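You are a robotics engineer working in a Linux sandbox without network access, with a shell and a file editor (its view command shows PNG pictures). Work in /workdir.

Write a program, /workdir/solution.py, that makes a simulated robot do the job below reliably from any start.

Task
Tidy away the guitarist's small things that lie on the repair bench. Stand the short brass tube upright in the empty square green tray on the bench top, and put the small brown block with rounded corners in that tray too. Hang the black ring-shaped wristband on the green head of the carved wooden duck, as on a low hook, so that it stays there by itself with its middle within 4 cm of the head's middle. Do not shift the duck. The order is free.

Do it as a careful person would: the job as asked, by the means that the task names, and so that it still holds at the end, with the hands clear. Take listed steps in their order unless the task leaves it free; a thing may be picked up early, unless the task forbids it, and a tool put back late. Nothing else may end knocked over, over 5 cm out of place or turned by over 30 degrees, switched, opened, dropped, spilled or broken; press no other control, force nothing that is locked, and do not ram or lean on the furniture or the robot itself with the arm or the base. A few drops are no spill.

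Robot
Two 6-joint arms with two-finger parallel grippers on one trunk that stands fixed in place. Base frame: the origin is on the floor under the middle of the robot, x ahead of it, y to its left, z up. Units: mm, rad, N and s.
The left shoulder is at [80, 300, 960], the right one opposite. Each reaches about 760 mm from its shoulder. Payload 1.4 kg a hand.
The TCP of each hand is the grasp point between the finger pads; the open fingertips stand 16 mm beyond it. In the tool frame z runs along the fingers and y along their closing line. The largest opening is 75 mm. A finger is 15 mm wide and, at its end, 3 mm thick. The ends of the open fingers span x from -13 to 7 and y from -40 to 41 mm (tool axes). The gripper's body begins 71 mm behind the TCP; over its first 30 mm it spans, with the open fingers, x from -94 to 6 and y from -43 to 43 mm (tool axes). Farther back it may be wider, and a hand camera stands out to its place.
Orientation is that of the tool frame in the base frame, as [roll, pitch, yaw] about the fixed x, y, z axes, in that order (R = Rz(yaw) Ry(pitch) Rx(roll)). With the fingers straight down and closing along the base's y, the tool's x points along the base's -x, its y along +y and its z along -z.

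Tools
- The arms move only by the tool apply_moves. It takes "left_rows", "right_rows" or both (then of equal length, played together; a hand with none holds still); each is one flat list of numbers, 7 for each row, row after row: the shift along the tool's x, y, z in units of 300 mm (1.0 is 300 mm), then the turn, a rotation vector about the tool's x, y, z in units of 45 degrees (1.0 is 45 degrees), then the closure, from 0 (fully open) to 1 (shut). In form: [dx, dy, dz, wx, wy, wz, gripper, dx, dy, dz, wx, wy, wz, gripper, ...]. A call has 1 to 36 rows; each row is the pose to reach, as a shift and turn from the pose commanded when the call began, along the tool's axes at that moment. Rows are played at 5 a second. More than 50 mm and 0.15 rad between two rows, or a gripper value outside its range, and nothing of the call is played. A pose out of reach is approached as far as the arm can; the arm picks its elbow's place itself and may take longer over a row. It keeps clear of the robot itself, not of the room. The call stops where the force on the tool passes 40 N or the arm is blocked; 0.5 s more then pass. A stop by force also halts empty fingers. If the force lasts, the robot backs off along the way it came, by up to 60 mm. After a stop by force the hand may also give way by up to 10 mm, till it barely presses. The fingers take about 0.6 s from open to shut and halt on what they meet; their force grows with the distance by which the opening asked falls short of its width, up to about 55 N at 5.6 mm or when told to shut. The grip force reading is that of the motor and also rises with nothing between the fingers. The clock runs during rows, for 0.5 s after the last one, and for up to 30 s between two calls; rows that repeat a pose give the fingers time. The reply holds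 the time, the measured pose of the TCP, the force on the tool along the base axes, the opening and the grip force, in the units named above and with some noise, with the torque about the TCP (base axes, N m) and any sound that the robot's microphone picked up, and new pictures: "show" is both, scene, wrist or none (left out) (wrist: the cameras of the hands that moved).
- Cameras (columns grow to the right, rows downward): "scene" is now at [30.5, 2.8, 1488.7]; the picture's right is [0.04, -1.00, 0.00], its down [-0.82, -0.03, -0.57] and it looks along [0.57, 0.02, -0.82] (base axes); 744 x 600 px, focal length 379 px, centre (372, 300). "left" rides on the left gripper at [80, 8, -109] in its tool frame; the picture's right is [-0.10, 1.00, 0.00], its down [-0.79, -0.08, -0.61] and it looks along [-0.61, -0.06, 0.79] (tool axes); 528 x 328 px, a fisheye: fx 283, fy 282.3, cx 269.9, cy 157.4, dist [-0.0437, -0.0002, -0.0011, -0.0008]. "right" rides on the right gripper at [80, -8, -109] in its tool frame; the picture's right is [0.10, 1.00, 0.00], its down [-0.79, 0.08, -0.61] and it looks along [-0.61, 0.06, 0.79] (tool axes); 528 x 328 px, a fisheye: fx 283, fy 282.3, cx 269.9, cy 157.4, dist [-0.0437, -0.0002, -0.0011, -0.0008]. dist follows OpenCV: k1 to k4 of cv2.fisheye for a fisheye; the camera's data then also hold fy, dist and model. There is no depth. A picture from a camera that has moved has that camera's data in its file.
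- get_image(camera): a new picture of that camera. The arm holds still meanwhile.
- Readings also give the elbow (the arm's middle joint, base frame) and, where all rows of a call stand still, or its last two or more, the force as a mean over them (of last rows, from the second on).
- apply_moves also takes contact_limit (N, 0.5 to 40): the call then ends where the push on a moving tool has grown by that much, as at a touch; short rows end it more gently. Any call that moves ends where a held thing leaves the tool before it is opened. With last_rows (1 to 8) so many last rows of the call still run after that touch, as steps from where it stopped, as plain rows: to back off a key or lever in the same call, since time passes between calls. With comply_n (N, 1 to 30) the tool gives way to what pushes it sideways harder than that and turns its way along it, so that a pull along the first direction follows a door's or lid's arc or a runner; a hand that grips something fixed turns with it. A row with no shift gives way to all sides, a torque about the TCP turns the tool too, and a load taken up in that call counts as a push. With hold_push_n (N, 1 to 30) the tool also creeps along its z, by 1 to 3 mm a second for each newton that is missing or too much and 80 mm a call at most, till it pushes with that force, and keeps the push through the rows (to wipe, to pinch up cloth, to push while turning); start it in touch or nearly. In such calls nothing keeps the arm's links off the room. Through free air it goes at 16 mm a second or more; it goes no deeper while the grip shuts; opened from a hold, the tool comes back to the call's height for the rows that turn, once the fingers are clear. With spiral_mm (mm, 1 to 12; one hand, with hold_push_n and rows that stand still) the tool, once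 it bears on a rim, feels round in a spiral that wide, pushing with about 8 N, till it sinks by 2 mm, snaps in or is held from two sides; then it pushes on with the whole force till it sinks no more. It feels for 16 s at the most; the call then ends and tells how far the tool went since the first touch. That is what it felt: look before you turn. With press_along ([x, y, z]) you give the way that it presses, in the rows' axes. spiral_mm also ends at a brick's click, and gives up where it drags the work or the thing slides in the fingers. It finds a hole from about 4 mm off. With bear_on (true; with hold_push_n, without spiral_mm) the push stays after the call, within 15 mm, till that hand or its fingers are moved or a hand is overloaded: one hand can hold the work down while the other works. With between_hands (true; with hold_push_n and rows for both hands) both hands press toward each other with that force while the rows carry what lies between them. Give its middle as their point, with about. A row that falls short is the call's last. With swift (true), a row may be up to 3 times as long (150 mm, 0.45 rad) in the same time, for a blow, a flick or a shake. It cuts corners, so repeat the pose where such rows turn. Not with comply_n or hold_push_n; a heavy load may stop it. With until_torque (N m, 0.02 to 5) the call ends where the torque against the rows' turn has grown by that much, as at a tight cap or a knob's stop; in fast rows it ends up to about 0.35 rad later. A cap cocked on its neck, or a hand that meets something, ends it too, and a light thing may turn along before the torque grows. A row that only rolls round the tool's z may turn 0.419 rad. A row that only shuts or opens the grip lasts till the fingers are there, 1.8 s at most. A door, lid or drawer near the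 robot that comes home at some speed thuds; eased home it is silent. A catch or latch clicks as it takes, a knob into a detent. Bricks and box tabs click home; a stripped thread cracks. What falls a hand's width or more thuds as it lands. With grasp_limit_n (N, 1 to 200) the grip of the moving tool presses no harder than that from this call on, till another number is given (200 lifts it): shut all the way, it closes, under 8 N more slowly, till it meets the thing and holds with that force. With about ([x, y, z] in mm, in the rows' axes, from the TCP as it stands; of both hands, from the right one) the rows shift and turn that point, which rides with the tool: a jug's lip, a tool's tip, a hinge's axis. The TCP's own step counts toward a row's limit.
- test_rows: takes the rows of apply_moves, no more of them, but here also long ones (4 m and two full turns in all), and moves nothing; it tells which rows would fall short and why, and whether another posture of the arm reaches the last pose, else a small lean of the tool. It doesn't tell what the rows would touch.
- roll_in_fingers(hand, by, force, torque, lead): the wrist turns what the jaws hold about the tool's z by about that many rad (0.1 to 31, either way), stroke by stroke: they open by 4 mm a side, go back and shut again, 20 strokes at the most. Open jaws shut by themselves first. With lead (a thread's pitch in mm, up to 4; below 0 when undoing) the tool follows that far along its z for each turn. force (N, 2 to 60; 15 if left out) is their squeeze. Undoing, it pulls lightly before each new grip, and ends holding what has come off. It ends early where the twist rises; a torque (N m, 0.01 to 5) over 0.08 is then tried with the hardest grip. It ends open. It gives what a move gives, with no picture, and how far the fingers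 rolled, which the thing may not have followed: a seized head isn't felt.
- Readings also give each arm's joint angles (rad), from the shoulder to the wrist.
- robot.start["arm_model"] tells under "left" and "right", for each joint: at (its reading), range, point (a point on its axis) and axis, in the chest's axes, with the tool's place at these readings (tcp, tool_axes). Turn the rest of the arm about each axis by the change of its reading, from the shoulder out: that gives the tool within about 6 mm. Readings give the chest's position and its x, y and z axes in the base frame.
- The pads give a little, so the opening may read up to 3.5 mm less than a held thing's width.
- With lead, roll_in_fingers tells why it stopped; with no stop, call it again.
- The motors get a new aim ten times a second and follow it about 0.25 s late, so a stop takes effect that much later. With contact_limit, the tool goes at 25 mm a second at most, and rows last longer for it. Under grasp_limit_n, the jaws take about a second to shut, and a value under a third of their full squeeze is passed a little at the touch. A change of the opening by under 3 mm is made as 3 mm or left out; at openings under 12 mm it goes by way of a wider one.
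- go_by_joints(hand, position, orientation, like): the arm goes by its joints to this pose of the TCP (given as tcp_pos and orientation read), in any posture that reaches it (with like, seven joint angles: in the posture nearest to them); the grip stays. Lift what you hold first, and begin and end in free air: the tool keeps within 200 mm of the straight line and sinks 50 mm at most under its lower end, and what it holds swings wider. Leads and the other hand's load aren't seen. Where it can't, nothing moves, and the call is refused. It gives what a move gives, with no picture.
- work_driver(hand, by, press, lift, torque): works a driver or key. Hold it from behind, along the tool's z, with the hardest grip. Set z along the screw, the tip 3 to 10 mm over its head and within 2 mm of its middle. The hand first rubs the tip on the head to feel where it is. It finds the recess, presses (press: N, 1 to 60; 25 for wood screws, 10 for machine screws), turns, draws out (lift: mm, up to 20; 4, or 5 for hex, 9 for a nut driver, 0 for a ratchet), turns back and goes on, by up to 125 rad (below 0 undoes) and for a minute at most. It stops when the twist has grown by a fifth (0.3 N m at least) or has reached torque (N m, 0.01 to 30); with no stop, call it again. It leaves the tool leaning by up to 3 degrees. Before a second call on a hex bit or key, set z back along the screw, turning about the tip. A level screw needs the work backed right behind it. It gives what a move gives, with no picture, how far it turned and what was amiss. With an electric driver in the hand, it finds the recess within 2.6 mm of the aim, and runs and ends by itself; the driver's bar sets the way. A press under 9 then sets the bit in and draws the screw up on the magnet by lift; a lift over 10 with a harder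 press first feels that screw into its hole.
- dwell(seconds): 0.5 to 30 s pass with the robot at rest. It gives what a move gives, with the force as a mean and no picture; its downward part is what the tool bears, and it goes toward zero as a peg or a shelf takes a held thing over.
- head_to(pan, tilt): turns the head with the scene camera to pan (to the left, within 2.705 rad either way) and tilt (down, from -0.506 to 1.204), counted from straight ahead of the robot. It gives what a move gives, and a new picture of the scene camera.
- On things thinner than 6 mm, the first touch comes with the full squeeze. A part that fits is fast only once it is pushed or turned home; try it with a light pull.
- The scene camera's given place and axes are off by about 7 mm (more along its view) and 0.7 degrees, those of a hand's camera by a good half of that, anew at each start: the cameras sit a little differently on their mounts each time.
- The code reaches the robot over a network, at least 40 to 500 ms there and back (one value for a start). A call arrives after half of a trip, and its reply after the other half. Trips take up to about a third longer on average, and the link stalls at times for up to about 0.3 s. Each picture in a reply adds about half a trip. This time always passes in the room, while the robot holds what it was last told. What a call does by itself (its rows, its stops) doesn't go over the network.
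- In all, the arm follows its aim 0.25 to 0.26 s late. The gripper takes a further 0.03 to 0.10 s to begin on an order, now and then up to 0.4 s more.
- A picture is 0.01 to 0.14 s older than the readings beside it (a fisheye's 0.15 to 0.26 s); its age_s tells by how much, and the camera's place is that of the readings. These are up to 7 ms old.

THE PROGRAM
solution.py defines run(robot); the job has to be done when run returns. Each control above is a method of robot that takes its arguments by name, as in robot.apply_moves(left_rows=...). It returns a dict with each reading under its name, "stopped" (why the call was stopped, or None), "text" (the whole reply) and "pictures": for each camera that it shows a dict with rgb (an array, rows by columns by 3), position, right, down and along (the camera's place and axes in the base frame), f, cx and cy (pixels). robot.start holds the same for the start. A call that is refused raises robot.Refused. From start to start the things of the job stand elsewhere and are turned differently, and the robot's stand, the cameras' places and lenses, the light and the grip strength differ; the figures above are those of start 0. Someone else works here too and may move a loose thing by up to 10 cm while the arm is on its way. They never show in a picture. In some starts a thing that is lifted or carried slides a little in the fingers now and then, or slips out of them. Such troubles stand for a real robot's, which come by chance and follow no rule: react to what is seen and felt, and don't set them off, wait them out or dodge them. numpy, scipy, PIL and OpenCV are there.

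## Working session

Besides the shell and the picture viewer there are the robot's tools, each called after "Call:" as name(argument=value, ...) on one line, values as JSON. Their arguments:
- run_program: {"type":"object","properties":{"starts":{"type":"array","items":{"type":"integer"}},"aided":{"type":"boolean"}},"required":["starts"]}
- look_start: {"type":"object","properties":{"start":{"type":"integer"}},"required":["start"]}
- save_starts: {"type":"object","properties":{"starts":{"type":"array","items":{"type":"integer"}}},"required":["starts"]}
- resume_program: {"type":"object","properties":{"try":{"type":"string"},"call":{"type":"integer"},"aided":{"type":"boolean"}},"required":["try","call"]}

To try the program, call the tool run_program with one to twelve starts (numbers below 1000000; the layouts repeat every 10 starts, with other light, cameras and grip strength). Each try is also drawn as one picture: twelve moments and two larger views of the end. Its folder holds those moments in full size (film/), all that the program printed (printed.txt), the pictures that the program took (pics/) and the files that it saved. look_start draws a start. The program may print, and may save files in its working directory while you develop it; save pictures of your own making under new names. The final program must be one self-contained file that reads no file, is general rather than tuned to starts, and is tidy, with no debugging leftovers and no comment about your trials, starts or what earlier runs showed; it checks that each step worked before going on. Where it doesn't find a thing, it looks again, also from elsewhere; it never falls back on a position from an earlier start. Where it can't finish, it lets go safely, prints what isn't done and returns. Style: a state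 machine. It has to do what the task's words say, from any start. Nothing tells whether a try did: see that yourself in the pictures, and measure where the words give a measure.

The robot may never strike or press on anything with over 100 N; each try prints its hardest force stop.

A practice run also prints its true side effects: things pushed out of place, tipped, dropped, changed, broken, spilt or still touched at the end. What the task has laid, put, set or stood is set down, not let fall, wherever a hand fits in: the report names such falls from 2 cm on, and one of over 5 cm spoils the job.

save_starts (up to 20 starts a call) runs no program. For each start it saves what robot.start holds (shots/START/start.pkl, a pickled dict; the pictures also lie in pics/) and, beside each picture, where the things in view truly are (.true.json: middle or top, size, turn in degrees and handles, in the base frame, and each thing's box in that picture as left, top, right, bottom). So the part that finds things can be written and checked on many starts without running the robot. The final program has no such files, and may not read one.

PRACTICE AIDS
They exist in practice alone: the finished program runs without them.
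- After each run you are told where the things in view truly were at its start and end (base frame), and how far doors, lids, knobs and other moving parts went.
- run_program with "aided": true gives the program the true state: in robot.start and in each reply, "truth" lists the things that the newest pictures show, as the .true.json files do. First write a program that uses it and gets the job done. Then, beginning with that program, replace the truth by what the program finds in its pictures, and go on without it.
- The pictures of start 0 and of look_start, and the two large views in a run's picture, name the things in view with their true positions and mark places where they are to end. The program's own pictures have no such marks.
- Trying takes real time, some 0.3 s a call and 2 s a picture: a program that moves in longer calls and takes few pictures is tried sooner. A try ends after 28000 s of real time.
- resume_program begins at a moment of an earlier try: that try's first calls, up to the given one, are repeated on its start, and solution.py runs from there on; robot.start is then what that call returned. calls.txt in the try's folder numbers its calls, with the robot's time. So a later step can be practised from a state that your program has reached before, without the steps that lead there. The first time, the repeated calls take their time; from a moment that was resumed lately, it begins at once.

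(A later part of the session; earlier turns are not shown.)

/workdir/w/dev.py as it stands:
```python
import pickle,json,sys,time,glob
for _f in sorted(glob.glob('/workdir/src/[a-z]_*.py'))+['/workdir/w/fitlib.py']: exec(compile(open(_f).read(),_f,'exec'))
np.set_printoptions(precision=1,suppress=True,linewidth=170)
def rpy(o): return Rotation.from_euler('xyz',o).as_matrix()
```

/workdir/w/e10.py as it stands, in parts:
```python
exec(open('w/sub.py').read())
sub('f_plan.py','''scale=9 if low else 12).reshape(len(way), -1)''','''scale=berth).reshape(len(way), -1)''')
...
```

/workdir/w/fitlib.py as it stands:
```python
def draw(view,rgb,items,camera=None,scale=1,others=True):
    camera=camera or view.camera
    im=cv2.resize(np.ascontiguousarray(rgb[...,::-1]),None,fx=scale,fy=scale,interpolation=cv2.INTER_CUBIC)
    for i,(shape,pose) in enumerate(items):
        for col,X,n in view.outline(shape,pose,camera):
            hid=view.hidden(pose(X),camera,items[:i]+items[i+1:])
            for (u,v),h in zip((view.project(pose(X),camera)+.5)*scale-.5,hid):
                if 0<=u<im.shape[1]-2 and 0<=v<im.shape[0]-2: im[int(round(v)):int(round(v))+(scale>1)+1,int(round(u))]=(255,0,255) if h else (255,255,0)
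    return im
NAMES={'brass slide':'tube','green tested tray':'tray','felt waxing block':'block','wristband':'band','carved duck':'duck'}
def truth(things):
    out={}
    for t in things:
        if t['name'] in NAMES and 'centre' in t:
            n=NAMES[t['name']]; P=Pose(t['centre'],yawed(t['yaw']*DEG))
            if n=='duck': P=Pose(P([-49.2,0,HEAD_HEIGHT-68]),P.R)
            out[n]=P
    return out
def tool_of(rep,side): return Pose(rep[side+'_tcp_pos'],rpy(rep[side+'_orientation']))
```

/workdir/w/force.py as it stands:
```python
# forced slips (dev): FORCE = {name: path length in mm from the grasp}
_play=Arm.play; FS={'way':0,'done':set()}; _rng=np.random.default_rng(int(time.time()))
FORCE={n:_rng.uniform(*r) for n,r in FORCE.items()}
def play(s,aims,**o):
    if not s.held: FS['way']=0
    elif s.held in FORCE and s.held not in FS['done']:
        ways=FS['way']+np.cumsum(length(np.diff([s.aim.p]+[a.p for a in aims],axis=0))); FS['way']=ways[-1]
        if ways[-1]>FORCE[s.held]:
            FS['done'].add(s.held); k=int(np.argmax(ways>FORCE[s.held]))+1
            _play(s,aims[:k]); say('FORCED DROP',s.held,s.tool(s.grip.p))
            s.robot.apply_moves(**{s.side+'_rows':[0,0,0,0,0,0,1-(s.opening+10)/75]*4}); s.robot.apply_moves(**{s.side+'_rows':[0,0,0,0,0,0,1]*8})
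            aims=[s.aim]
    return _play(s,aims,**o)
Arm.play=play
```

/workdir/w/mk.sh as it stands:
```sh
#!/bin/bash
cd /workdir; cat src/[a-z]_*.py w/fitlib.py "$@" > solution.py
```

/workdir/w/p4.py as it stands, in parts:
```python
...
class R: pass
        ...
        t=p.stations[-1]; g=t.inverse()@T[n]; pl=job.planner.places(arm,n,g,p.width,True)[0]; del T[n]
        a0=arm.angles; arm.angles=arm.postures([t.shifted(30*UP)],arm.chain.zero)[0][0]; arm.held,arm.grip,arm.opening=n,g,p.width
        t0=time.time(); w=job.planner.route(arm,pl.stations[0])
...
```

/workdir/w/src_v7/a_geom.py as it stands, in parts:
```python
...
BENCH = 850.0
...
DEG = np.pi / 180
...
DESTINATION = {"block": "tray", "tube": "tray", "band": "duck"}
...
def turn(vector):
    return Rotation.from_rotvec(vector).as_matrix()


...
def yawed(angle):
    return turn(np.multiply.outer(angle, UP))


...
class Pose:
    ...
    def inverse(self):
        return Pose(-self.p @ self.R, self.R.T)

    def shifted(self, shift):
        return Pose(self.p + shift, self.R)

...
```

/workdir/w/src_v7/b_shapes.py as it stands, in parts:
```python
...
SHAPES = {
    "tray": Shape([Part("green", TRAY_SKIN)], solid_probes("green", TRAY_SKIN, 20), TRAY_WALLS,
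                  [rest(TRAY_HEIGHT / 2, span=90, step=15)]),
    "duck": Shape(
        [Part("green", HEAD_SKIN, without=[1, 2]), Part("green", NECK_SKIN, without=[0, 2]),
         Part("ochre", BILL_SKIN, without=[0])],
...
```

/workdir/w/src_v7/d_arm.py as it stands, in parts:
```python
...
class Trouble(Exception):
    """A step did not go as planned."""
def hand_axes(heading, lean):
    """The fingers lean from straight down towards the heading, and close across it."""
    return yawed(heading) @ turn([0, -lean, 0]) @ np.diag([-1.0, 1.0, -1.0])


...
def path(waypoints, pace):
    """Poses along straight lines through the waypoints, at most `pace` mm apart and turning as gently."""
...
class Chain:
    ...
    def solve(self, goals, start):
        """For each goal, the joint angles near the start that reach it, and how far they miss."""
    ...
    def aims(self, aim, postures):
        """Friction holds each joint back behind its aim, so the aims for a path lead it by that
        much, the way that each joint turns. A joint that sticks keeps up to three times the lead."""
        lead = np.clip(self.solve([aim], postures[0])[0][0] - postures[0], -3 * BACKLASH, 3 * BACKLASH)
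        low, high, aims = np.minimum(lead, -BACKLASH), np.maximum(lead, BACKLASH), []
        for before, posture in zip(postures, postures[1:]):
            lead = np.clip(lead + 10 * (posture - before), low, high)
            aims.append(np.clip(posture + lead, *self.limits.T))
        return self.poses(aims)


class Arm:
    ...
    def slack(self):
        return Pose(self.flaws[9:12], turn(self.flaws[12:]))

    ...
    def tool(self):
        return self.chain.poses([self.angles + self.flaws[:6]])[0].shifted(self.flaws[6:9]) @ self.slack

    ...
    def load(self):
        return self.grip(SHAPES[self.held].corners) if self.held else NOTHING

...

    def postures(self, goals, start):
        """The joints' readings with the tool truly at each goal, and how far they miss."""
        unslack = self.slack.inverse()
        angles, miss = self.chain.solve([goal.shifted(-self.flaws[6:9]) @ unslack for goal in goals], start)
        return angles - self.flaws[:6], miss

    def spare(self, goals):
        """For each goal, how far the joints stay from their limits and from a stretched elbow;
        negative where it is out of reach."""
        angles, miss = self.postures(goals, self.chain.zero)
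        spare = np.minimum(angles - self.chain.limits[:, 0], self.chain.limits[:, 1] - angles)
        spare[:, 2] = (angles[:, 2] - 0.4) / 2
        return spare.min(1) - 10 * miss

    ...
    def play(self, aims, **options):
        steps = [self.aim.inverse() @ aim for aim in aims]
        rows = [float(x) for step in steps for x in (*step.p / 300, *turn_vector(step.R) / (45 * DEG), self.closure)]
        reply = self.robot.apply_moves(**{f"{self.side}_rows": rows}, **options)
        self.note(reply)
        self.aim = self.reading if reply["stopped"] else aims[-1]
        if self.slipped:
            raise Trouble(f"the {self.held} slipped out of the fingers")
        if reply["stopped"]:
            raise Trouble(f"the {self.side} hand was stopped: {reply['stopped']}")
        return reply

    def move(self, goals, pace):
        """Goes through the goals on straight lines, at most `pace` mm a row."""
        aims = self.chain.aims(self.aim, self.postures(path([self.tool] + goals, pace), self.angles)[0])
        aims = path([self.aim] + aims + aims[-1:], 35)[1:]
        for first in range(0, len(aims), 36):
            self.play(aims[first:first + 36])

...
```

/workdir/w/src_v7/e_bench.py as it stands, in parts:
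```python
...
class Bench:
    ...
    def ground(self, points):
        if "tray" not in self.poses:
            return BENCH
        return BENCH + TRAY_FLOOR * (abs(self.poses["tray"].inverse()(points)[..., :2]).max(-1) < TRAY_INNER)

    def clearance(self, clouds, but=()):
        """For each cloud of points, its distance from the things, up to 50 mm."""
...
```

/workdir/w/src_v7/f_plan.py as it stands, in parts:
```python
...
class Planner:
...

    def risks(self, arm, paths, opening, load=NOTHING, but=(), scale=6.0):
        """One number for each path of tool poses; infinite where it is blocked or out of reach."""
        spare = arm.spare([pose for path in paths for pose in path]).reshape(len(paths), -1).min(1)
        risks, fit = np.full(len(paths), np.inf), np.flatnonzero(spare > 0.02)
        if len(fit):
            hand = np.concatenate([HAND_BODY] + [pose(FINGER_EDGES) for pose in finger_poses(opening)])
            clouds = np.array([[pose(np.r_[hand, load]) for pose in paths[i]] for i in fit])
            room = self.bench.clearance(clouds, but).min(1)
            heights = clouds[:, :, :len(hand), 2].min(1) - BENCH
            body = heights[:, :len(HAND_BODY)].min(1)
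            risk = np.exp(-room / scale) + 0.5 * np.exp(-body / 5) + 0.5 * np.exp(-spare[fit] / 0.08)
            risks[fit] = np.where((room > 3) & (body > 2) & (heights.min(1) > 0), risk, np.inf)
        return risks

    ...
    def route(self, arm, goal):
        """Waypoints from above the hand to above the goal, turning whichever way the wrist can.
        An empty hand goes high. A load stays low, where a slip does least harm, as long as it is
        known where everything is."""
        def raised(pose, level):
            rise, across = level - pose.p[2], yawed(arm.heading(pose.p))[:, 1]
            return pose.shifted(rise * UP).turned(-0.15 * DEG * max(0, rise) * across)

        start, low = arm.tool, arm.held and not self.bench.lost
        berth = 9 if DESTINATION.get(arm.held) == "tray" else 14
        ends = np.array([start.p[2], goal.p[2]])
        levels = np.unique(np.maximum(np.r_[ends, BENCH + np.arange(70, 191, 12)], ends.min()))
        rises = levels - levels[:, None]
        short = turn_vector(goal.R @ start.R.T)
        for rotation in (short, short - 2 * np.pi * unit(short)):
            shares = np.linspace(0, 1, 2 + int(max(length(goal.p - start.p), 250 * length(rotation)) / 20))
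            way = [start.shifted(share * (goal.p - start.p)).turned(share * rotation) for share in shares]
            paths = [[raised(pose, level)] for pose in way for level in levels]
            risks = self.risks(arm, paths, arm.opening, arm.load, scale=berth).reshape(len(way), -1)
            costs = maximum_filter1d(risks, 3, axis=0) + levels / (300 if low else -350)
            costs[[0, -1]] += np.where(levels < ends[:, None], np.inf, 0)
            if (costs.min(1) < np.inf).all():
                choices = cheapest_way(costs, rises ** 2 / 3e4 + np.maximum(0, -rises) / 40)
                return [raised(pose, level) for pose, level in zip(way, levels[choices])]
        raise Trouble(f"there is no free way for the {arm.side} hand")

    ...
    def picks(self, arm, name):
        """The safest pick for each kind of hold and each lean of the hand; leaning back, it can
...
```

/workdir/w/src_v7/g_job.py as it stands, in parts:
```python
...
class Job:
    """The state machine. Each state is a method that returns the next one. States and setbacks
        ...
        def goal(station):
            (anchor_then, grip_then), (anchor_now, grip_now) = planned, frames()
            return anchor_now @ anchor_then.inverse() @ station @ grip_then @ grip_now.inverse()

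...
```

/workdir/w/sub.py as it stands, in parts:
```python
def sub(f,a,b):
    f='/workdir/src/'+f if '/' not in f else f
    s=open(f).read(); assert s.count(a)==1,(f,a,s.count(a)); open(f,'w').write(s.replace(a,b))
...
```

Call:
resume_program(try="027_start42", call=150)

```text
start 42: the program ran to its end; ended at 302 s after 3 calls; force stops 0; side effects: slide tipped; good tray was pushed out of place; picture: runs/031_start42/film.png
truly, at the start (base frame, mm): brass slide middle [654.0, -26.0, 880.0], turned -165.0 degrees; green tested tray top [620.0, -220.0, 853.0], turned 0.0 degrees; felt waxing block middle [444.0, -71.0, 865.0], turned 57.0 degrees; wristband middle [580.0, 10.0, 857.0], turned 0.0 degrees; carved duck middle [563.0, 200.0, 918.0], turned 0.0 degrees; green tested tray middle [620.0, -220.0, 875.0], turned 0.0 degrees; red instrument lead plug middle [710.0, 348.0, 857.0], turned 0.0 degrees; fuzz pedal foot button middle [748.0, -300.0, 897.0], slid to -0.0 (shut 0.0, open 3.0); red instrument lead far plug middle [750.0, 338.0, 857.0], turned 0.0 degrees; rechargeable battery middle [734.0, -186.0, 859.0], turned 99.0 degrees; red instrument lead middle [730.0, 174.0, 854.0]; guitar lead far plug middle [555.0, 628.0, 857.0], turned -1.0 degrees; rechargeable battery middle [734.0, -138.0, 859.0], turned 94.0 degrees; blue instrument lead plug middle [785.0, 348.0, 857.0], turned 0.0 degrees; fuzz pedal middle [790.0, -300.0, 870.0], turned -90.0 degrees; nine volt battery middle [734.0, -90.0, 859.0], turned 89.0 degrees
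truly, at the end (base frame, mm): brass slide middle [470.0, -272.0, 862.0], turned -175.0 degrees; green tested tray top [651.0, -280.0, 853.0], turned 6.0 degrees; felt waxing block middle [670.0, -279.0, 869.0], turned 4.0 degrees; wristband middle [512.0, 203.0, 953.0], turned 12.0 degrees; carved duck middle [563.0, 201.0, 918.0], turned -2.0 degrees; green tested tray middle [651.0, -280.0, 875.0], turned 6.0 degrees; fuzz pedal foot button middle [748.0, -300.0, 897.0], slid to -0.0 (shut 0.0, open 3.0); rechargeable battery middle [737.0, -187.0, 859.0], turned 99.0 degrees; fuzz pedal middle [790.0, -300.0, 870.0], turned -90.0 degrees; fuzz pedal level knob middle [802.0, -326.0, 899.0], turned to 135.0 degrees (shut 0.0, open 270.0); fuzz pedal fuzz knob middle [802.0, -274.0, 899.0], turned to 135.0 degrees (shut 0.0, open 270.0); rechargeable battery middle [734.0, -138.0, 859.0], turned 94.0 degrees; nine volt battery middle [734.0, -90.0, 859.0], turned 89.0 degrees; nine volt battery middle [734.0, -43.0, 859.0], turned 84.0 degrees; guitar lead far plug middle [555.0, 628.0, 857.0], turned -1.0 degrees; label roll middle [760.0, -590.0, 868.0], turned 0.0 degrees
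truly, parts that move: fuzz pedal foot button slides from 0 (shut) to 3 (open) mm: -0 at the start, -0 to -0 on the way, -0 at the end; fuzz pedal fuzz knob turns from 0 (shut) to 270 (open) degrees: 135 at the start, 135 to 135 on the way, 135 at the end; battery tester test button slides from 0 (shut) to 3 (open) mm: -0 at the start, -0 to -0 on the way, -0 at the end; fuzz pedal level knob turns from 0 (shut) to 270 (open) degrees: 135 at the start, 135 to 135 on the way, 135 at the end
[ 0.     0.     0.     0.     0.     0.     0.     0.     0.     5.699
 -7.322 -2.078  0.015  0.027  0.013]
[1040, 1040, 1040, 1040, 1040, 1040, 1040, 1040, 1040, 1040, 1040, 1040, 1040, 1040, 1040, 1040, 1040, 1040, 1040, 1040, 1040, 1040, 1040, 1040, 1040, 1040, 1040, 1040, 1040, 1040, 1040, 1040, 1040, 1040, 1028, 1028, 1028, 1028, 1028, 1016, 1016]
[1.451 1.45  1.449 1.448 1.447 1.447 1.446 1.446 1.446 1.446 1.447 1.448
 1.449 1.451 1.453 1.455 1.457 1.46  1.463 1.466 1.469 1.472 1.475 1.478
 1.481 1.484 1.487 1.49  1.492 1.495 1.498 1.5   1.502 1.505 1.499 1.502
 1.505 1.508 1.511 1.508 1.512]
6 None [] [-0.117, 0.367, 0.0, 1.206, 1.447, 0.812, -1.841]
36 None [] [-0.307, 0.648, 0.0, 0.927, 1.51, 0.977, 0.831]
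27 None ['right hand out of reach, approached as far as the arm can: row 6 (row 6: joint 4 at its end (1 is at the shoulder); short by 4.0 mm and 0.14 rad)'] [-0.325, 0.719, 0.0, 0.897, 1.527, 1.002, 0.778]
```

```bash
cd /workdir && cat w/sub.py && python3 - <<'E'
exec(open('w/sub.py').read())
sub('src/d_arm.py','''    def postures(self, goals, start):
        """The joints' readings with the tool truly at each goal, and how far they miss."""
        unslack = self.slack.inverse()
        angles, miss = self.chain.solve([goal.shifted(-self.flaws[6:9]) @ unslack for goal in goals], start)
''','''    def postures(self, goals):
        """The joints' readings with the tool truly at each goal, and how far they miss."""
        unslack = self.slack.inverse()
        angles, miss = self.chain.solve([goal.shifted(-self.flaws[6:9]) @ unslack for goal in goals], self.chain.zero)
''')
sub('src/d_arm.py','self.postures(goals, self.chain.zero)','self.postures(goals)')
sub('src/d_arm.py','self.postures(path([self.tool] + goals, pace), self.angles)[0]','self.postures(path([self.tool] + goals, pace))[0]')
sub('src/d_arm.py','np.clip(posture + lead, *self.limits.T)','np.clip(posture + lead, *(self.limits + [0.01, -0.01]).T)')
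sub('src/d_arm.py','''        self.aim = self.reading if reply["stopped"] else aims[-1]
        if self.slipped:
            raise Trouble(f"the {self.held} slipped out of the fingers")
        if reply["stopped"]:
            raise Trouble(f"the {self.side} hand was stopped: {reply['stopped']}")
''','''        stopped = reply["stopped"] or ("out of reach" in reply["text"] and "a row is out of reach")
        self.aim = self.reading if stopped else aims[-1]
        if self.slipped:
            raise Trouble(f"the {self.held} slipped out of the fingers")
        if stopped:
            raise Trouble(f"the {self.side} hand was stopped: {stopped}")
''')
sub('src/f_plan.py','but=(), scale=6.0):','but=(), scale=6.0, least_spare=0.02):')
sub('src/f_plan.py','np.flatnonzero(spare > 0.02)','np.flatnonzero(spare > least_spare)')
sub('src/f_plan.py','''        An empty hand goes high. A load stays low, where a slip does least harm, as long as it is
        known where everything is."""''','''        An empty hand goes high. A load stays low, where a slip does least harm, as long as it is
        known where everything is; it clears the things even if it slides down in the fingers."""''')
sub('src/f_plan.py','''        berth = 9 if DESTINATION.get(arm.held) == "tray" else 14
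''','''        load = np.r_[arm.load, arm.load - 22 * start.R[2]]
        least_spare = min(0.02, arm.spare([start, goal]).min() - 0.04)
''')
sub('src/f_plan.py','''risks = self.risks(arm, paths, arm.opening, arm.load, scale=berth).reshape(len(way), -1)
            costs = maximum_filter1d(risks, 3, axis=0) + levels''','''risks = self.risks(arm, paths, arm.opening, load, (), 9, least_spare).reshape(len(way), -1)
            costs = maximum_filter1d(risks, 3, axis=0) + levels''')
E
sed -i 's/arm.postures(\[t.shifted(30\*UP)\],arm.chain.zero)/arm.postures([t.shifted(30*UP)])/' w/p4.py; grep -n "postures(" w/*.py | cut -c1-120; python3 w/p4.py 0 1 2 3 5 8
```

```text
def sub(f,a,b):
    f='/workdir/src/'+f if '/' not in f else f
    s=open(f).read(); assert s.count(a)==1,(f,a,s.count(a)); open(f,'w').write(s.replace(a,b))
def between(f,a,b,new):
    f='/workdir/src/'+f if '/' not in f else f
    s=open(f).read(); i=s.index(a); j=s.index(b,i); open(f,'w').write(s[:i]+new+s[j:])
w/e7.py:42:        aims = self.chain.aims(self.aim, self.postures(path([self.tool] + goals, pace), self.angles)[0])
w/final_v7.py:607:    def postures(self, goals, start):
w/final_v7.py:616:        angles, miss = self.postures(goals, self.chain.zero)
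w/final_v7.py:664:        aims = self.chain.aims(self.aim, self.postures(path([self.tool] + goals, pace), self.angles)[0
w/p4.py:13:        a0=arm.angles; arm.angles=arm.postures([t.shifted(30*UP)])[0][0]; arm.held,arm.grip,arm.opening=n,g,p
w/t9.py:13:    w=j.planner.route(a,g); print([int(x.p[2]) for x in w]); print(a.postures(w,a.angles)[0][:,3])
0 block 0.0s 452:30 469:30 486:30 503:93 520:105 537:105 554:105 571:106 587:106 604:107 621:107 637:107 room 26.0 | empty 190 190
0 tube 0.0s 654:30 649:30 644:30 639:30 633:30 628:52 625:99 619:99 614:99 609:99 603:99 598:99 593:99 588:99 room 23.0 | empty 190 190
0 band 0.0s 580:30 576:29 572:64 569:101 565:113 561:111 557:122 554:160 550:171 546:169 542:167 538:166 534:164 room 31.0 | empty 190 190
1 tube 0.0s 516:30 527:30 537:30 548:30 559:77 570:99 581:99 591:99 602:99 612:99 622:99 633:99 643:99 654:99 room 27.0 | empty 190 190
1 block 0.0s 625:60 625:94 624:105 624:106 623:106 622:107 621:119 621:119 room 31.0 | empty 190 190
1 band 0.0s 580:30 576:29 572:27 568:26 564:25 561:23 557:93 553:117 551:166 546:165 542:163 538:161 534:160 room 25.0 | empty 190 190
2 block 0.0s 444:30 460:30 476:30 492:30 509:61 525:95 541:106 557:106 573:106 589:107 605:107 621:107 637:108 room 26.0 | empty 190 190
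2 tube 0.0s 654:30 654:30 654:30 654:30 654:52 655:99 655:99 655:99 654:99 654:99 654:99 654:99 654:99 room 25.0 | empty 190 190
2 band 0.0s 580:30 576:29 572:27 568:26 564:25 561:23 557:93 553:117 551:166 546:165 542:163 538:161 534:160 room 25.0 | empty 190 190
3 block 0.0s 447:30 464:30 482:30 499:30 517:94 534:106 551:106 569:106 586:106 603:107 620:107 637:107 room 20.0 | empty 190 190
3 tube 0.0s 647:98 639:99 630:99 622:99 613:99 605:99 596:99 588:99 room 48.0 | empty 190 190
3 band 0.0s 580:30 576:29 572:27 569:26 565:24 561:23 558:93 554:104 552:166 548:164 543:163 539:161 535:159 room 25.0 | empty 190 190
5 block 0.0s 426:30 434:30 442:30 451:48 459:93 468:104 476:104 484:104 492:105 500:105 508:105 516:105 524:105 532:106 540:106 548:106 556:106 564:107 572:107 580:107 587:107 room 24.0 | empty 190 190
5 tube 0.0s 459:30 465:30 472:30 478:30 485:30 491:30 498:40 506:99 512:99 519:99 525:99 531:99 538:99 room 20.0 | empty 190 190
5 band 0.0s 530:30 526:28 523:27 519:25 516:24 512:22 508:91 505:102 503:164 499:162 495:160 491:159 487:157 room 24.0 | empty 190 190
8 block 0.0s 483:59 493:75 503:104 513:105 522:105 532:105 541:105 551:105 561:106 570:106 580:106 589:106 599:106 609:107 618:107 628:107 637:107 room 31.0 | empty 190 190
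8 tube 0.0s 514:30 521:30 529:30 536:52 545:99 552:99 559:99 566:99 573:99 581:99 588:99 room 33.0 | empty 190 190
8 band 0.0s 580:30 576:29 572:27 569:26 565:24 561:23 558:93 554:104 552:166 548:164 543:163 539:161 535:159 room 25.0 | empty 190 190
```

```bash
cd /workdir && cat > w/p5.py <<'E'
# offline: routes park <-> first stations of many picks; joint jumps
exec(open('w/dev.py').read())
class R: pass
r=R(); r.start=pickle.load(open('shots/2/start.pkl','rb')); job=Job(r)
log=pickle.load(open('runs/004_start12/log.pkl','rb')); T=truth([l[4] for l in log if l[0]=='head'][0]['truth'])
b=job.bench; b.poses=T; b.lost=set(); b.front=422
rng=np.random.default_rng(int(sys.argv[2])); n=[0,0,0,0]; prev={}
def check(arm,goal,tag):
    n[0]+=1
    try: w=job.planner.route(arm,goal)
    except Trouble: n[1+(tag=='back')]+=1; tag=='back' and print('NO',tag,arm.side,arm.angles.round(2).tolist(),arm.tool.p); return
    q,m=arm.postures(path([arm.tool]+w+[goal],30)); over=np.maximum(q-arm.chain.limits[:,1],arm.chain.limits[:,0]-q).max()
    j=abs(np.diff(q,axis=0)).max()
    if j>.3 or over>0.03 or m.max()>.01: n[3]+=1; print('JUMP',tag,round(j,2),round(over,3),m.max().round(3))
for i in range(int(sys.argv[1])):
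    while 1:
        p=Pose([rng.uniform(440,640),rng.uniform(-330,330),BENCH+12.5],yawed(rng.uniform(0,np.pi))@turn([0,np.pi/2,0]))
        if b.clearance(p(SHAPES['tube'].corners),['tube'])>10 and b.ground(p.p)==BENCH: break
    T['tube']=p
    for arm in job.arms:
        park=Pose([300,arm.outward*400,BENCH+190],hand_axes(arm.outward*22*DEG,20*DEG))
        ps=job.planner.picks(arm,'tube')
        for pl in [ps[k] for k in rng.permutation(len(ps))[:3]]+[x for x in ps if x.kind[1]<0][:2]:
            arm.angles=arm.postures([park])[0][0]; check(arm,pl.stations[0],'there')
            a=np.clip(arm.postures([pl.stations[0]])[0][0]+rng.normal(0,.02,6),*arm.chain.limits.T)
            arm.angles=a; check(arm,park,'back')
            if arm.side in prev: check(arm,prev[arm.side],'across')
            prev[arm.side]=pl.stations[0]
print(n)
E
time python3 w/p5.py 40 0 | tail -40
```

```text
[544, 8, 0, 0]
real	0m24.660s
user	0m33.807s
sys	0m0.093s
```

```bash
cd /workdir && cat w/f_a.py; echo "FORCE={'block':(90,230),'tube':(70,200)}; LIMIT=900" > w/f_a.py; w/mk.sh w/f_a.py w/log.py w/force.py
```

```text
FORCE={'block':(90,230),'tube':(70,200)}; LIMIT=900
```

Call:
run_program(starts=[40,42,43,47], aided=true)

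```text
start 40: the program ran to its end; ended at 368 s after 191 calls; force stops 0; side effects: none; picture: runs/032_start40/film.png
truly, at the start (base frame, mm): brass slide middle [654.0, -57.0, 880.0], turned -162.0 degrees; green tested tray top [620.0, -270.0, 853.0], turned 0.0 degrees; felt waxing block middle [452.0, -204.0, 865.0], turned 136.0 degrees; wristband middle [580.0, -40.0, 857.0], turned 0.0 degrees; carved duck middle [563.0, 150.0, 918.0], turned 0.0 degrees; green tested tray middle [620.0, -270.0, 875.0], turned 0.0 degrees; red instrument lead plug middle [710.0, 298.0, 857.0], turned 0.0 degrees; guitar lead far plug middle [555.0, 578.0, 857.0], turned -1.0 degrees; rechargeable battery middle [734.0, -236.0, 859.0], turned 99.0 degrees; fuzz pedal foot button middle [748.0, -350.0, 897.0], slid to -0.0 (shut 0.0, open 3.0); red instrument lead far plug middle [750.0, 288.0, 857.0], turned 0.0 degrees; rechargeable battery middle [734.0, -188.0, 859.0], turned 94.0 degrees; nine volt battery middle [734.0, -140.0, 859.0], turned 89.0 degrees; red instrument lead middle [730.0, 124.0, 854.0]; blue instrument lead plug middle [785.0, 298.0, 857.0], turned 0.0 degrees; fuzz pedal middle [790.0, -350.0, 870.0], turned -90.0 degrees
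truly, at the end (base frame, mm): brass slide middle [653.0, -294.0, 884.0], turned -161.0 degrees; green tested tray top [620.0, -270.0, 853.0], turned 0.0 degrees; felt waxing block middle [637.0, -251.0, 869.0], turned -147.0 degrees; wristband middle [513.0, 154.0, 953.0], turned 18.0 degrees; carved duck middle [563.0, 150.0, 918.0], turned 0.0 degrees; guitar lead far plug middle [555.0, 578.0, 857.0], turned -1.0 degrees; green tested tray middle [620.0, -270.0, 875.0], turned 0.0 degrees
truly, parts that move: fuzz pedal foot button slides from 0 (shut) to 3 (open) mm: -0 at the start, -0 to -0 on the way, -0 at the end; fuzz pedal fuzz knob turns from 0 (shut) to 270 (open) degrees: 135 at the start, 135 to 135 on the way, 135 at the end; fuzz pedal level knob turns from 0 (shut) to 270 (open) degrees: 135 at the start, 135 to 135 on the way, 135 at the end; battery tester test button slides from 0 (shut) to 3 (open) mm: -0 at the start, -0 to -0 on the way, -0 at the end
carry: the block slipped out of the fingers
lift: the tube slipped out of the fingers
carry: the tube slipped out of the fingers
Done.

start 42: the program ran to its end; ended at 447 s after 217 calls; force stops 0; side effects: slide tipped; picture: runs/032_start42/film.png
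truly, at the start (base frame, mm): brass slide middle [654.0, -26.0, 880.0], turned -165.0 degrees; green tested tray top [620.0, -220.0, 853.0], turned 0.0 degrees; felt waxing block middle [444.0, -71.0, 865.0], turned 57.0 degrees; wristband middle [580.0, 10.0, 857.0], turned 0.0 degrees; carved duck middle [563.0, 200.0, 918.0], turned 0.0 degrees; green tested tray middle [620.0, -220.0, 875.0], turned 0.0 degrees; red instrument lead plug middle [710.0, 348.0, 857.0], turned 0.0 degrees; fuzz pedal foot button middle [748.0, -300.0, 897.0], slid to -0.0 (shut 0.0, open 3.0); red instrument lead far plug middle [750.0, 338.0, 857.0], turned 0.0 degrees; rechargeable battery middle [734.0, -186.0, 859.0], turned 99.0 degrees; red instrument lead middle [730.0, 174.0, 854.0]; guitar lead far plug middle [555.0, 628.0, 857.0], turned -1.0 degrees; rechargeable battery middle [734.0, -138.0, 859.0], turned 94.0 degrees; blue instrument lead plug middle [785.0, 348.0, 857.0], turned 0.0 degrees; fuzz pedal middle [790.0, -300.0, 870.0], turned -90.0 degrees; nine volt battery middle [734.0, -90.0, 859.0], turned 89.0 degrees
truly, at the end (base frame, mm): brass slide middle [606.0, -196.0, 884.0], turned -73.0 degrees; green tested tray top [625.0, -220.0, 853.0], turned -2.0 degrees; felt waxing block middle [644.0, -220.0, 869.0], turned -6.0 degrees; wristband middle [513.0, 200.0, 953.0], turned 14.0 degrees; carved duck middle [563.0, 200.0, 918.0], turned 0.0 degrees; guitar lead far plug middle [555.0, 628.0, 857.0], turned -1.0 degrees; green tested tray middle [625.0, -220.0, 875.0], turned -2.0 degrees
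truly, parts that move: fuzz pedal foot button slides from 0 (shut) to 3 (open) mm: -0 at the start, -0 to -0 on the way, -0 at the end; fuzz pedal fuzz knob turns from 0 (shut) to 270 (open) degrees: 135 at the start, 135 to 135 on the way, 135 at the end; battery tester test button slides from 0 (shut) to 3 (open) mm: -0 at the start, -0 to -0 on the way, -0 at the end; fuzz pedal level knob turns from 0 (shut) to 270 (open) degrees: 135 at the start, 135 to 135 on the way, 135 at the end
carry: the block slipped out of the fingers
approach: the block is not where it was
carry: the tube slipped out of the fingers
approach: the right hand does not get to its place
lift: the tube slipped out of the fingers
Done.

start 43: the program ran to its end; ended at 308 s after 155 calls; force stops 0; side effects: slide tipped; slide was dropped, not set down; picture: runs/032_start43/film.png
truly, at the start (base frame, mm): brass slide middle [645.0, -65.0, 880.0], turned -163.0 degrees; green tested tray top [620.0, -170.0, 853.0], turned 0.0 degrees; felt waxing block middle [447.0, -112.0, 865.0], turned -3.0 degrees; wristband middle [580.0, 60.0, 857.0], turned 0.0 degrees; carved duck middle [563.0, 250.0, 918.0], turned 0.0 degrees; green tested tray middle [620.0, -170.0, 875.0], turned 0.0 degrees; fuzz pedal foot button middle [748.0, -250.0, 897.0], slid to -0.0 (shut 0.0, open 3.0); rechargeable battery middle [734.0, -136.0, 859.0], turned 99.0 degrees; fuzz pedal middle [790.0, -250.0, 870.0], turned -90.0 degrees; rechargeable battery middle [734.0, -88.0, 859.0], turned 94.0 degrees; fuzz pedal level knob middle [802.0, -276.0, 899.0], turned to 135.0 degrees (shut 0.0, open 270.0); fuzz pedal fuzz knob middle [802.0, -224.0, 899.0], turned to 135.0 degrees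 (shut 0.0, open 270.0); red instrument lead plug middle [710.0, 398.0, 857.0], turned 0.0 degrees; nine volt battery middle [734.0, -40.0, 859.0], turned 89.0 degrees; red instrument lead middle [730.0, 224.0, 854.0]; label roll middle [760.0, -540.0, 868.0], turned 0.0 degrees
truly, at the end (base frame, mm): brass slide middle [650.0, -122.0, 866.0], turned -89.0 degrees; green tested tray top [621.0, -169.0, 853.0], turned 0.0 degrees; felt waxing block middle [648.0, -160.0, 869.0], turned 24.0 degrees; wristband middle [523.0, 256.0, 961.0], turned 52.0 degrees; carved duck middle [563.0, 250.0, 918.0], turned 0.0 degrees; green tested tray middle [621.0, -169.0, 875.0], turned 0.0 degrees
truly, parts that move: fuzz pedal foot button slides from 0 (shut) to 3 (open) mm: -0 at the start, -0 to -0 on the way, -0 at the end; fuzz pedal level knob turns from 0 (shut) to 270 (open) degrees: 135 at the start, 135 to 135 on the way, 135 at the end; fuzz pedal fuzz knob turns from 0 (shut) to 270 (open) degrees: 135 at the start, 135 to 135 on the way, 135 at the end; battery tester test button slides from 0 (shut) to 3 (open) mm: -0 at the start, -0 to -0 on the way, -0 at the end
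carry: the block slipped out of the fingers
carry: the tube slipped out of the fingers
carry: the band slipped out of the fingers
Not done: the tube does not stand in the tray

start 47: the program ran to its end; ended at 435 s after 205 calls; force stops 0; side effects: none; picture: runs/032_start47/film.png
truly, at the start (base frame, mm): brass slide middle [453.0, -25.0, 880.0], turned 147.0 degrees; green tested tray top [570.0, -220.0, 853.0], turned 0.0 degrees; felt waxing block middle [419.0, -160.0, 865.0], turned -20.0 degrees; wristband middle [530.0, 10.0, 857.0], turned 0.0 degrees; carved duck middle [513.0, 200.0, 918.0], turned 0.0 degrees; green tested tray middle [570.0, -220.0, 875.0], turned 0.0 degrees; red instrument lead plug middle [660.0, 348.0, 857.0], turned 0.0 degrees; fuzz pedal foot button middle [698.0, -300.0, 897.0], slid to -0.0 (shut 0.0, open 3.0); red instrument lead far plug middle [700.0, 338.0, 857.0], turned 0.0 degrees; red instrument lead middle [680.0, 174.0, 854.0]; rechargeable battery middle [684.0, -186.0, 859.0], turned 99.0 degrees; rechargeable battery middle [684.0, -138.0, 859.0], turned 94.0 degrees; blue instrument lead plug middle [735.0, 348.0, 857.0], turned 0.0 degrees; fuzz pedal middle [740.0, -300.0, 870.0], turned -90.0 degrees; guitar lead far plug middle [505.0, 628.0, 857.0], turned -1.0 degrees; nine volt battery middle [684.0, -90.0, 859.0], turned 89.0 degrees
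truly, at the end (base frame, mm): brass slide middle [607.0, -241.0, 884.0], turned -90.0 degrees; green tested tray top [573.0, -219.0, 853.0], turned 1.0 degrees; felt waxing block middle [591.0, -199.0, 869.0], turned 37.0 degrees; wristband middle [462.0, 201.0, 953.0], turned 12.0 degrees; carved duck middle [513.0, 200.0, 918.0], turned -1.0 degrees; guitar lead far plug middle [505.0, 628.0, 857.0], turned -1.0 degrees; green tested tray middle [573.0, -219.0, 875.0], turned 1.0 degrees; red instrument lead plug middle [660.0, 348.0, 857.0], turned 0.0 degrees; fuzz pedal foot button middle [698.0, -300.0, 897.0], slid to -0.0 (shut 0.0, open 3.0); red instrument lead far plug middle [700.0, 338.0, 857.0], turned 0.0 degrees
truly, parts that move: fuzz pedal foot button slides from 0 (shut) to 3 (open) mm: -0 at the start, -0 to -0 on the way, -0 at the end; fuzz pedal fuzz knob turns from 0 (shut) to 270 (open) degrees: 135 at the start, 135 to 135 on the way, 135 at the end; fuzz pedal level knob turns from 0 (shut) to 270 (open) degrees: 135 at the start, 135 to 135 on the way, 135 at the end; battery tester test button slides from 0 (shut) to 3 (open) mm: -0 at the start, -0 to -0 on the way, -0 at the end
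carry: the block slipped out of the fingers
carry: the tube slipped out of the fingers
approach: there is no free way for the right hand
approach: there is no free way for the right hand
approach: there is no free way for the right hand
Done.
```

```bash
cd /workdir; for s in 43; do cut -c1-170 runs/032_start$s/log.txt | grep -v "watch#" | grep -n "" | sed -n '/FORCED DROP tube/,$p' | head -70; done
```

```text
81:  195 FORCED DROP tube [ 628.8 -140.1  976.4]
82:  200   TROUBLE Trouble('the tube slipped out of the fingers')
83:  200 RECOVER c106
84:  204 SURVEY c108
85:  211     search tube 0.24/0.8 [ 656.9 -125.5  883. ] up[0. 0. 1.]
86:  211   scene#53 c111  tray:0.90/1.0 duck:0.78/1.0 band:0.65/1.0 block:0.69/1.0 LOST tube 0.9s
87:  214     search tube 0.48/0.3 [ 672.3 -132.6  865.5] up[-1.  0.  0.]
88:  214   scene#54 c112  tray:0.90/1.0 duck:0.71/1.0 band:0.67/1.0 block:0.77/0.9 tube:0.50/0.2  0.8s
89:  214 CHOOSE c112
90:  214   plan band left band risk 0.38 open 34 at [572.5  22.  867.3] lean 48 head -10 2.0s  
91:  214 APPROACH c112
92:  224   look#55 c116 d[ 0.  -0.  -0.2] 0.0 tray:0.91/0.8 duck:0.61/1.0 band:0.89/1.0  0.2s
93:  224   overlook left 25 True flaws [ 0.2 -0.  -0.1 -0.4  0.2 -1.4] [ 1.3 -3.7  0.2] mount [  82.2   10.3 -106.8]
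94:  224 CHOOSE c116
95:  224   plan band left band risk 0.38 open 34 at [573.   22.4 867.3] lean 48 head -10 1.8s  
96:  224 APPROACH c116
97:  232   look#56 c119 d[-1.8 -0.   1.5] 1.0 tray:0.65/0.3  band@[584.8  53.3 857. ] e[ 4.8 -6.7  0. ] 0.1s
98:  232     search band 0.00/0.0 
99:  235   look#58 c121 d[ 0.8 -1.  -2.8] 0.3 tray:0.88/1.0 band:0.90/1.0  band@[585.3  52.9 857. ] e[ 5.3 -7.1  0. ] 0.1s
100:  238   look#60 c123 d[-0.   0.2 -0.4] 0.2 tray:0.81/1.0 band:0.91/1.0  band@[584.8  53.  857. ] e[ 4.8 -7.   0. ] 0.1s
101:  241   look#62 c125 d[ 0.7 -0.5 -0.2] 0.1 tray:0.75/1.0 band:0.93/0.9  band@[585.   52.2 857. ] e[ 5.  -7.8  0. ] 0.1s
102:  241 GRASP c125
103:  244 LIFT c126
104:  246     grip [ 1.9 31.2  8.4] d[-1.  -1.3 -0.9] [-2.   0.3  2.2] q0.86/0.8 w5.1 at [585.   51.8 886.9] tilt3 ([579.0, 59.0, 886.0], 3)
105:  246   look#64 c128 d[-0.5  0.4 -1. ] 0.2 tray:0.81/1.0  0.1s
106:  246 CARRY c128
107:  252   TROUBLE Trouble('the band slipped out of the fingers')
108:  252 RECOVER c130
109:  256 SURVEY c132
110:  262     search duck 0.59/1.0 [517.6 243.6 965.3] up[0. 0. 1.]
111:  262     search band 0.37/0.8 [517.4 246.3 967.5] up[-0.4 -0.   0.9]
112:  262     search tube 0.28/0.5 [ 656.3 -131.   865.5] up[-1.  0.  0.]
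113:  262   scene#66 c135  tray:0.92/1.0 duck:0.58/1.0 block:0.79/1.0 tube:0.28/0.3 LOST band 2.0s
114:  266     search duck 0.53/1.0 [519.4 243.8 965.3] up[0. 0. 1.]
115:  266     search band 0.37/0.8 [518.3 246.6 967.3] up[-0.4 -0.   0.9]
116:  266     search tube 0.30/0.3 [ 664.7 -134.2  865.5] up[-1.  0.  0.]
117:  266   scene#67 c136  tray:0.90/1.0 duck:0.52/1.0 block:0.76/0.9 tube:0.50/0.2 LOST band 1.9s
118:  269     search band 0.37/0.8 [518.2 244.2 967.2] up[-0.4 -0.   0.9]
119:  269     search tube 0.41/0.3 [ 676.7 -130.4  865.5] up[-1.  0.  0.]
120:  269   scene#68 c137  tray:0.91/1.0 duck:0.67/1.0 block:0.73/1.0 LOST tube,band 0.9s
121:  278     search band 0.37/0.7 [517.7 245.9 953.2] up[-0.4 -0.3  0.9]
122:  278     search tube 0.23/0.4 [ 653.6 -137.1  865.5] up[-1.  0.  0.]
123:  278   look#69 c141 d[-0.  -0.2  0.7] 0.1 tray:0.91/1.0 duck:0.54/1.0 block:0.85/1.0 LOST tube,band 0.7s
124:  278   overlook right 25 True flaws [-0.5  0.8 -0.9  5.9 -0.3  3.8] [ 23.1 -13.3  -3.1] mount [  81.5   -6.4 -102.7]
125:  291     search band 0.52/0.8 [523.1 247.6 969.3] up[-0.1 -0.1  1. ]
126:  291     search tube 0.06/1.0 [742.6 -11.7 862.5] up[-1.  0.  0.]
127:  291   look#70 c147 d[-1.2 -0.7  0.7] 0.2 tray:0.91/0.8 duck:0.42/0.8 band:0.66/0.7 LOST tube 0.9s
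128:  291   overlook left 25 True flaws [ 0.   0.6 -0.6 -0.5 -0.2 -1.5] [-1.  -1.9 -0.2] mount [  82.2   10.3 -106.8]
129:  303     search tube 0.51/0.3 [ 657.9 -130.4  862.5] up[-1.  0.  0.]
130:  303   look#71 c153 d[-0.2  0.4 -0.5] 0.1 tray:0.88/1.0 block:0.73/1.0 tube:0.51/0.6  tube@[ 658.  -130.9  862.5] e[ 8.  -8.9 -3.5] 0.8s
131:  303   overlook right 0 True flaws [-0.4  0.8 -0.9  5.9 -0.3  3.8] [ 23.2 -13.6  -3.1] mount [  81.5   -6.4 -102.7]
132:  308 CHOOSE c155
133:  308 END effort 54 {'block': True, 'tube': False, 'band': True} [('tray', [621.0, -169.0, 875.0], 0), ('duck', [563.0, 250.0, 918.0], 0), ('band', [523.0, 256.0, 961.0],
```

```bash
cd /workdir && for s in 40 42 47; do echo == $s; grep -E "plan|TROUBLE|FORCED|STOP|END|SOUND" runs/032_start$s/log.txt | cut -c1-150; done
```

```text
== 40
   12   plan block right block risk 0.18 open 65 at [ 448.9 -208.6  871. ] lean 36 head -45 4.1s  
   26   plan block right block risk 0.18 open 65 at [ 448.9 -207.7  871. ] lean 36 head -45 3.9s  
   56 FORCED DROP block [ 493.3 -227.9  941.9]
   62   TROUBLE Trouble('the block slipped out of the fingers')
   72   plan block right block risk 0.14 open 65 at [ 491.8 -225.7  870.2] lean 44 head -33 3.9s  
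  124   plan block right tray risk 0.37 open 44 at [ 633.7 -261.4  874.4] lean 44 head 34 1.1s err [ 3.3  1.8 -1.3]
  132   plan tube right tube risk 0.11 open 55 at [654.8 -63.3 892. ] lean 56 head 37 1.5s  
  159 STOP c77 stopped in row 2 (right hand): the held thing left the tool; the commanded pose is now the measured one
  159   TROUBLE Trouble('the tube slipped out of the fingers')
  172   plan tube right tube risk 0.20 open 55 at [659.4 -56.7 892. ] lean 56 head 7 1.1s  
  201 FORCED DROP tube [645.1 -95.  910.1]
  207   TROUBLE Trouble('the tube slipped out of the fingers')
  219   plan tube right tube risk 0.11 open 55 at [648.7 -92.7 892. ] lean 52 head 4 1.2s  
  250   plan tube right tube risk 0.11 open 55 at [647.2 -94.  892. ] lean 52 head 19 1.4s  
  289   plan tube right tray risk 0.36 open 34 at [ 658.7 -301.   896.6] lean 52 head -0 0.8s err [-1.2 -1.3 -1. ]
  295   plan band left band risk 0.50 open 34 at [583.6 -13.8 867.3] lean 48 head -19 1.7s  
  311   plan band left band risk 0.50 open 34 at [585.2 -13.8 867.3] lean 48 head -19 1.8s  
  354   plan band left duck risk 0.60 open 13 at [511.2 177.4 971.7] lean 26 head -1 0.6s err [ 0.2  1.2 -1.6]
  368 END effort 67 {'block': True, 'tube': True, 'band': True} [('tray', [620.0, -270.0, 875.0], 0), ('duck', [563.0, 150.0, 918.0], 0), ('band', [51
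== 42
   12   plan block right block risk 0.10 open 65 at [453.8 -73.8 870.2] lean 44 head 56 4.2s  
   26   plan block right block risk 0.10 open 65 at [454.7 -72.4 870.2] lean 44 head 57 3.8s  
   55 FORCED DROP block [ 521.3 -120.2  892.9]
   61   TROUBLE Trouble('the block slipped out of the fingers')
   72   plan block right block risk 0.10 open 65 at [ 510.7 -121.8  870.2] lean 44 head 46 3.7s  
   90   TROUBLE Trouble('the block is not where it was')
  101   plan block right block risk 0.10 open 65 at [495.9 -52.1 870.6] lean 40 head 44 2.3s  
  146   plan block right tray risk 0.41 open 44 at [ 642.8 -225.3  872.3] lean 40 head -8 1.1s err [ 3.1  3.  -0.9]
  151   plan tube right tube risk 0.11 open 55 at [663.6 -28.7 892. ] lean 56 head 24 1.0s  
  182 FORCED DROP tube [ 641.6 -119.8  984. ]
  184 SOUND c88 heard: thud
  188   TROUBLE Trouble('the tube slipped out of the fingers')
  200   plan band left band risk 0.39 open 34 at [577.2 -21.3 867.3] lean 48 head -14 1.9s  
  210   plan band left band risk 0.39 open 34 at [578.5 -21.3 867.3] lean 48 head -14 1.9s  
  245   plan band left duck risk 0.65 open 13 at [524.9 167.9 970. ] lean 24 head -1 0.7s err [5.5 0.1 0.6]
  250   plan tube right tube risk 0.52 open 55 at [681.4 -55.1 868.3] lean 52 head 32 0.7s  
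  273   TROUBLE Trouble('the right hand does not get to its place')
  285   plan tube right tube risk 0.80 open 55 at [687.3 -58.5 868.3] lean 52 head 31 0.6s  
  328   plan tube right None risk 0.75 open 39 at [ 482.9 -324.2  867.2] lean 52 head 56 1.2s err [-0.9 -1.8  2.3]
  334   plan tube right tube risk 0.39 open 55 at [ 465.9 -348.2  870.5] lean -32 head -123 4.9s  
  368 STOP c178 stopped in row 3 (right hand): the held thing left the tool; the commanded pose is now the measured one
  368   TROUBLE Trouble('the tube slipped out of the fingers')
  382   plan tube right tube risk 0.61 open 55 at [ 462.3 -343.   870.2] lean -36 head -124 4.5s  
  434   plan tube right tray risk 0.46 open 43 at [ 600.3 -201.3  897.1] lean 53 head -5 1.0s err [1.6 1.7 0.1]
  447 END effort 85 {'block': True, 'tube': True, 'band': True} [('tray', [625.0, -220.0, 875.0], 0), ('duck', [563.0, 200.0, 918.0], 0), ('band', [51
== 47
   12   plan block right block risk 0.13 open 65 at [ 421.4 -159.7  871.2] lean 32 head -20 4.6s  
   26   plan block right block risk 0.13 open 65 at [ 421.4 -159.7  871.2] lean 32 head -20 4.3s  
   56 FORCED DROP block [ 452.1 -169.3  943.1]
   63   TROUBLE Trouble('the block slipped out of the fingers')
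   72   plan block right block risk 0.15 open 65 at [ 450.5 -166.   870.2] lean 44 head -28 4.4s  
  130   plan block right tray risk 0.37 open 54 at [ 589.7 -203.6  874.3] lean 44 head 40 1.2s err [ 5.1  1.4 -0.3]
  135   plan tube right tube risk 0.11 open 55 at [456.7 -23.7 892. ] lean 40 head 50 3.5s  
  165 FORCED DROP tube [ 500.  -123.2  974.5]
  171   TROUBLE Trouble('the tube slipped out of the fingers')
  181   plan band left band risk 0.39 open 34 at [520.1 -18.3 867.3] lean 48 head -16 4.1s  
  193   plan band left band risk 0.26 open 34 at [521.3 -18.8 868.2] lean 40 head -16 4.6s  
  230   plan band left duck risk 0.47 open 13 at [465.5 167.6 970.7] lean 14 head 0 0.6s err [2.3 1.7 0.4]
  234   plan tube right tube risk 0.10 open 55 at [535.3 -78.1 870.7] lean 28 head 13 3.8s  
  281   plan tube right None risk 0.21 open 39 at [ 428.3 -174.   869.5] lean 28 head -70 0.9s err [-1.2  0.3 -3.4]
  286   plan tube right tube risk 0.56 open 55 at [ 416.4 -149.3  870.5] lean -32 head 110 4.8s  
  293   TROUBLE Trouble('there is no free way for the right hand')
  302   plan tube right tube risk 0.48 open 55 at [ 422.9 -180.7  870.5] lean -32 head -78 5.3s  
  317   plan tube right tube risk 0.87 open 55 at [ 419.5 -150.1  870.5] lean -32 head 109 5.0s  
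  325   TROUBLE Trouble('there is no free way for the right hand')
  333   plan tube right tube risk 0.45 open 55 at [ 423.3 -180.6  870.5] lean -32 head -79 5.6s  
  359   plan tube right tube risk 1.17 open 55 at [ 419.9 -150.4  870.5] lean -32 head 110 4.9s  
  365   TROUBLE Trouble('there is no free way for the right hand')
  374   plan tube right tube risk 0.41 open 55 at [ 423.5 -181.2  870.5] lean -32 head -78 5.7s  
  422   plan tube right tray risk 0.31 open 43 at [ 606.7 -241.4  896.9] lean 58 head -24 1.0s err [5.  0.6 0.5]
  434 END effort 87 {'block': True, 'tube': True, 'band': True} [('tray', [573.0, -219.0, 875.0], 0), ('duck', [513.0, 200.0, 918.0], 0), ('band', [46
```

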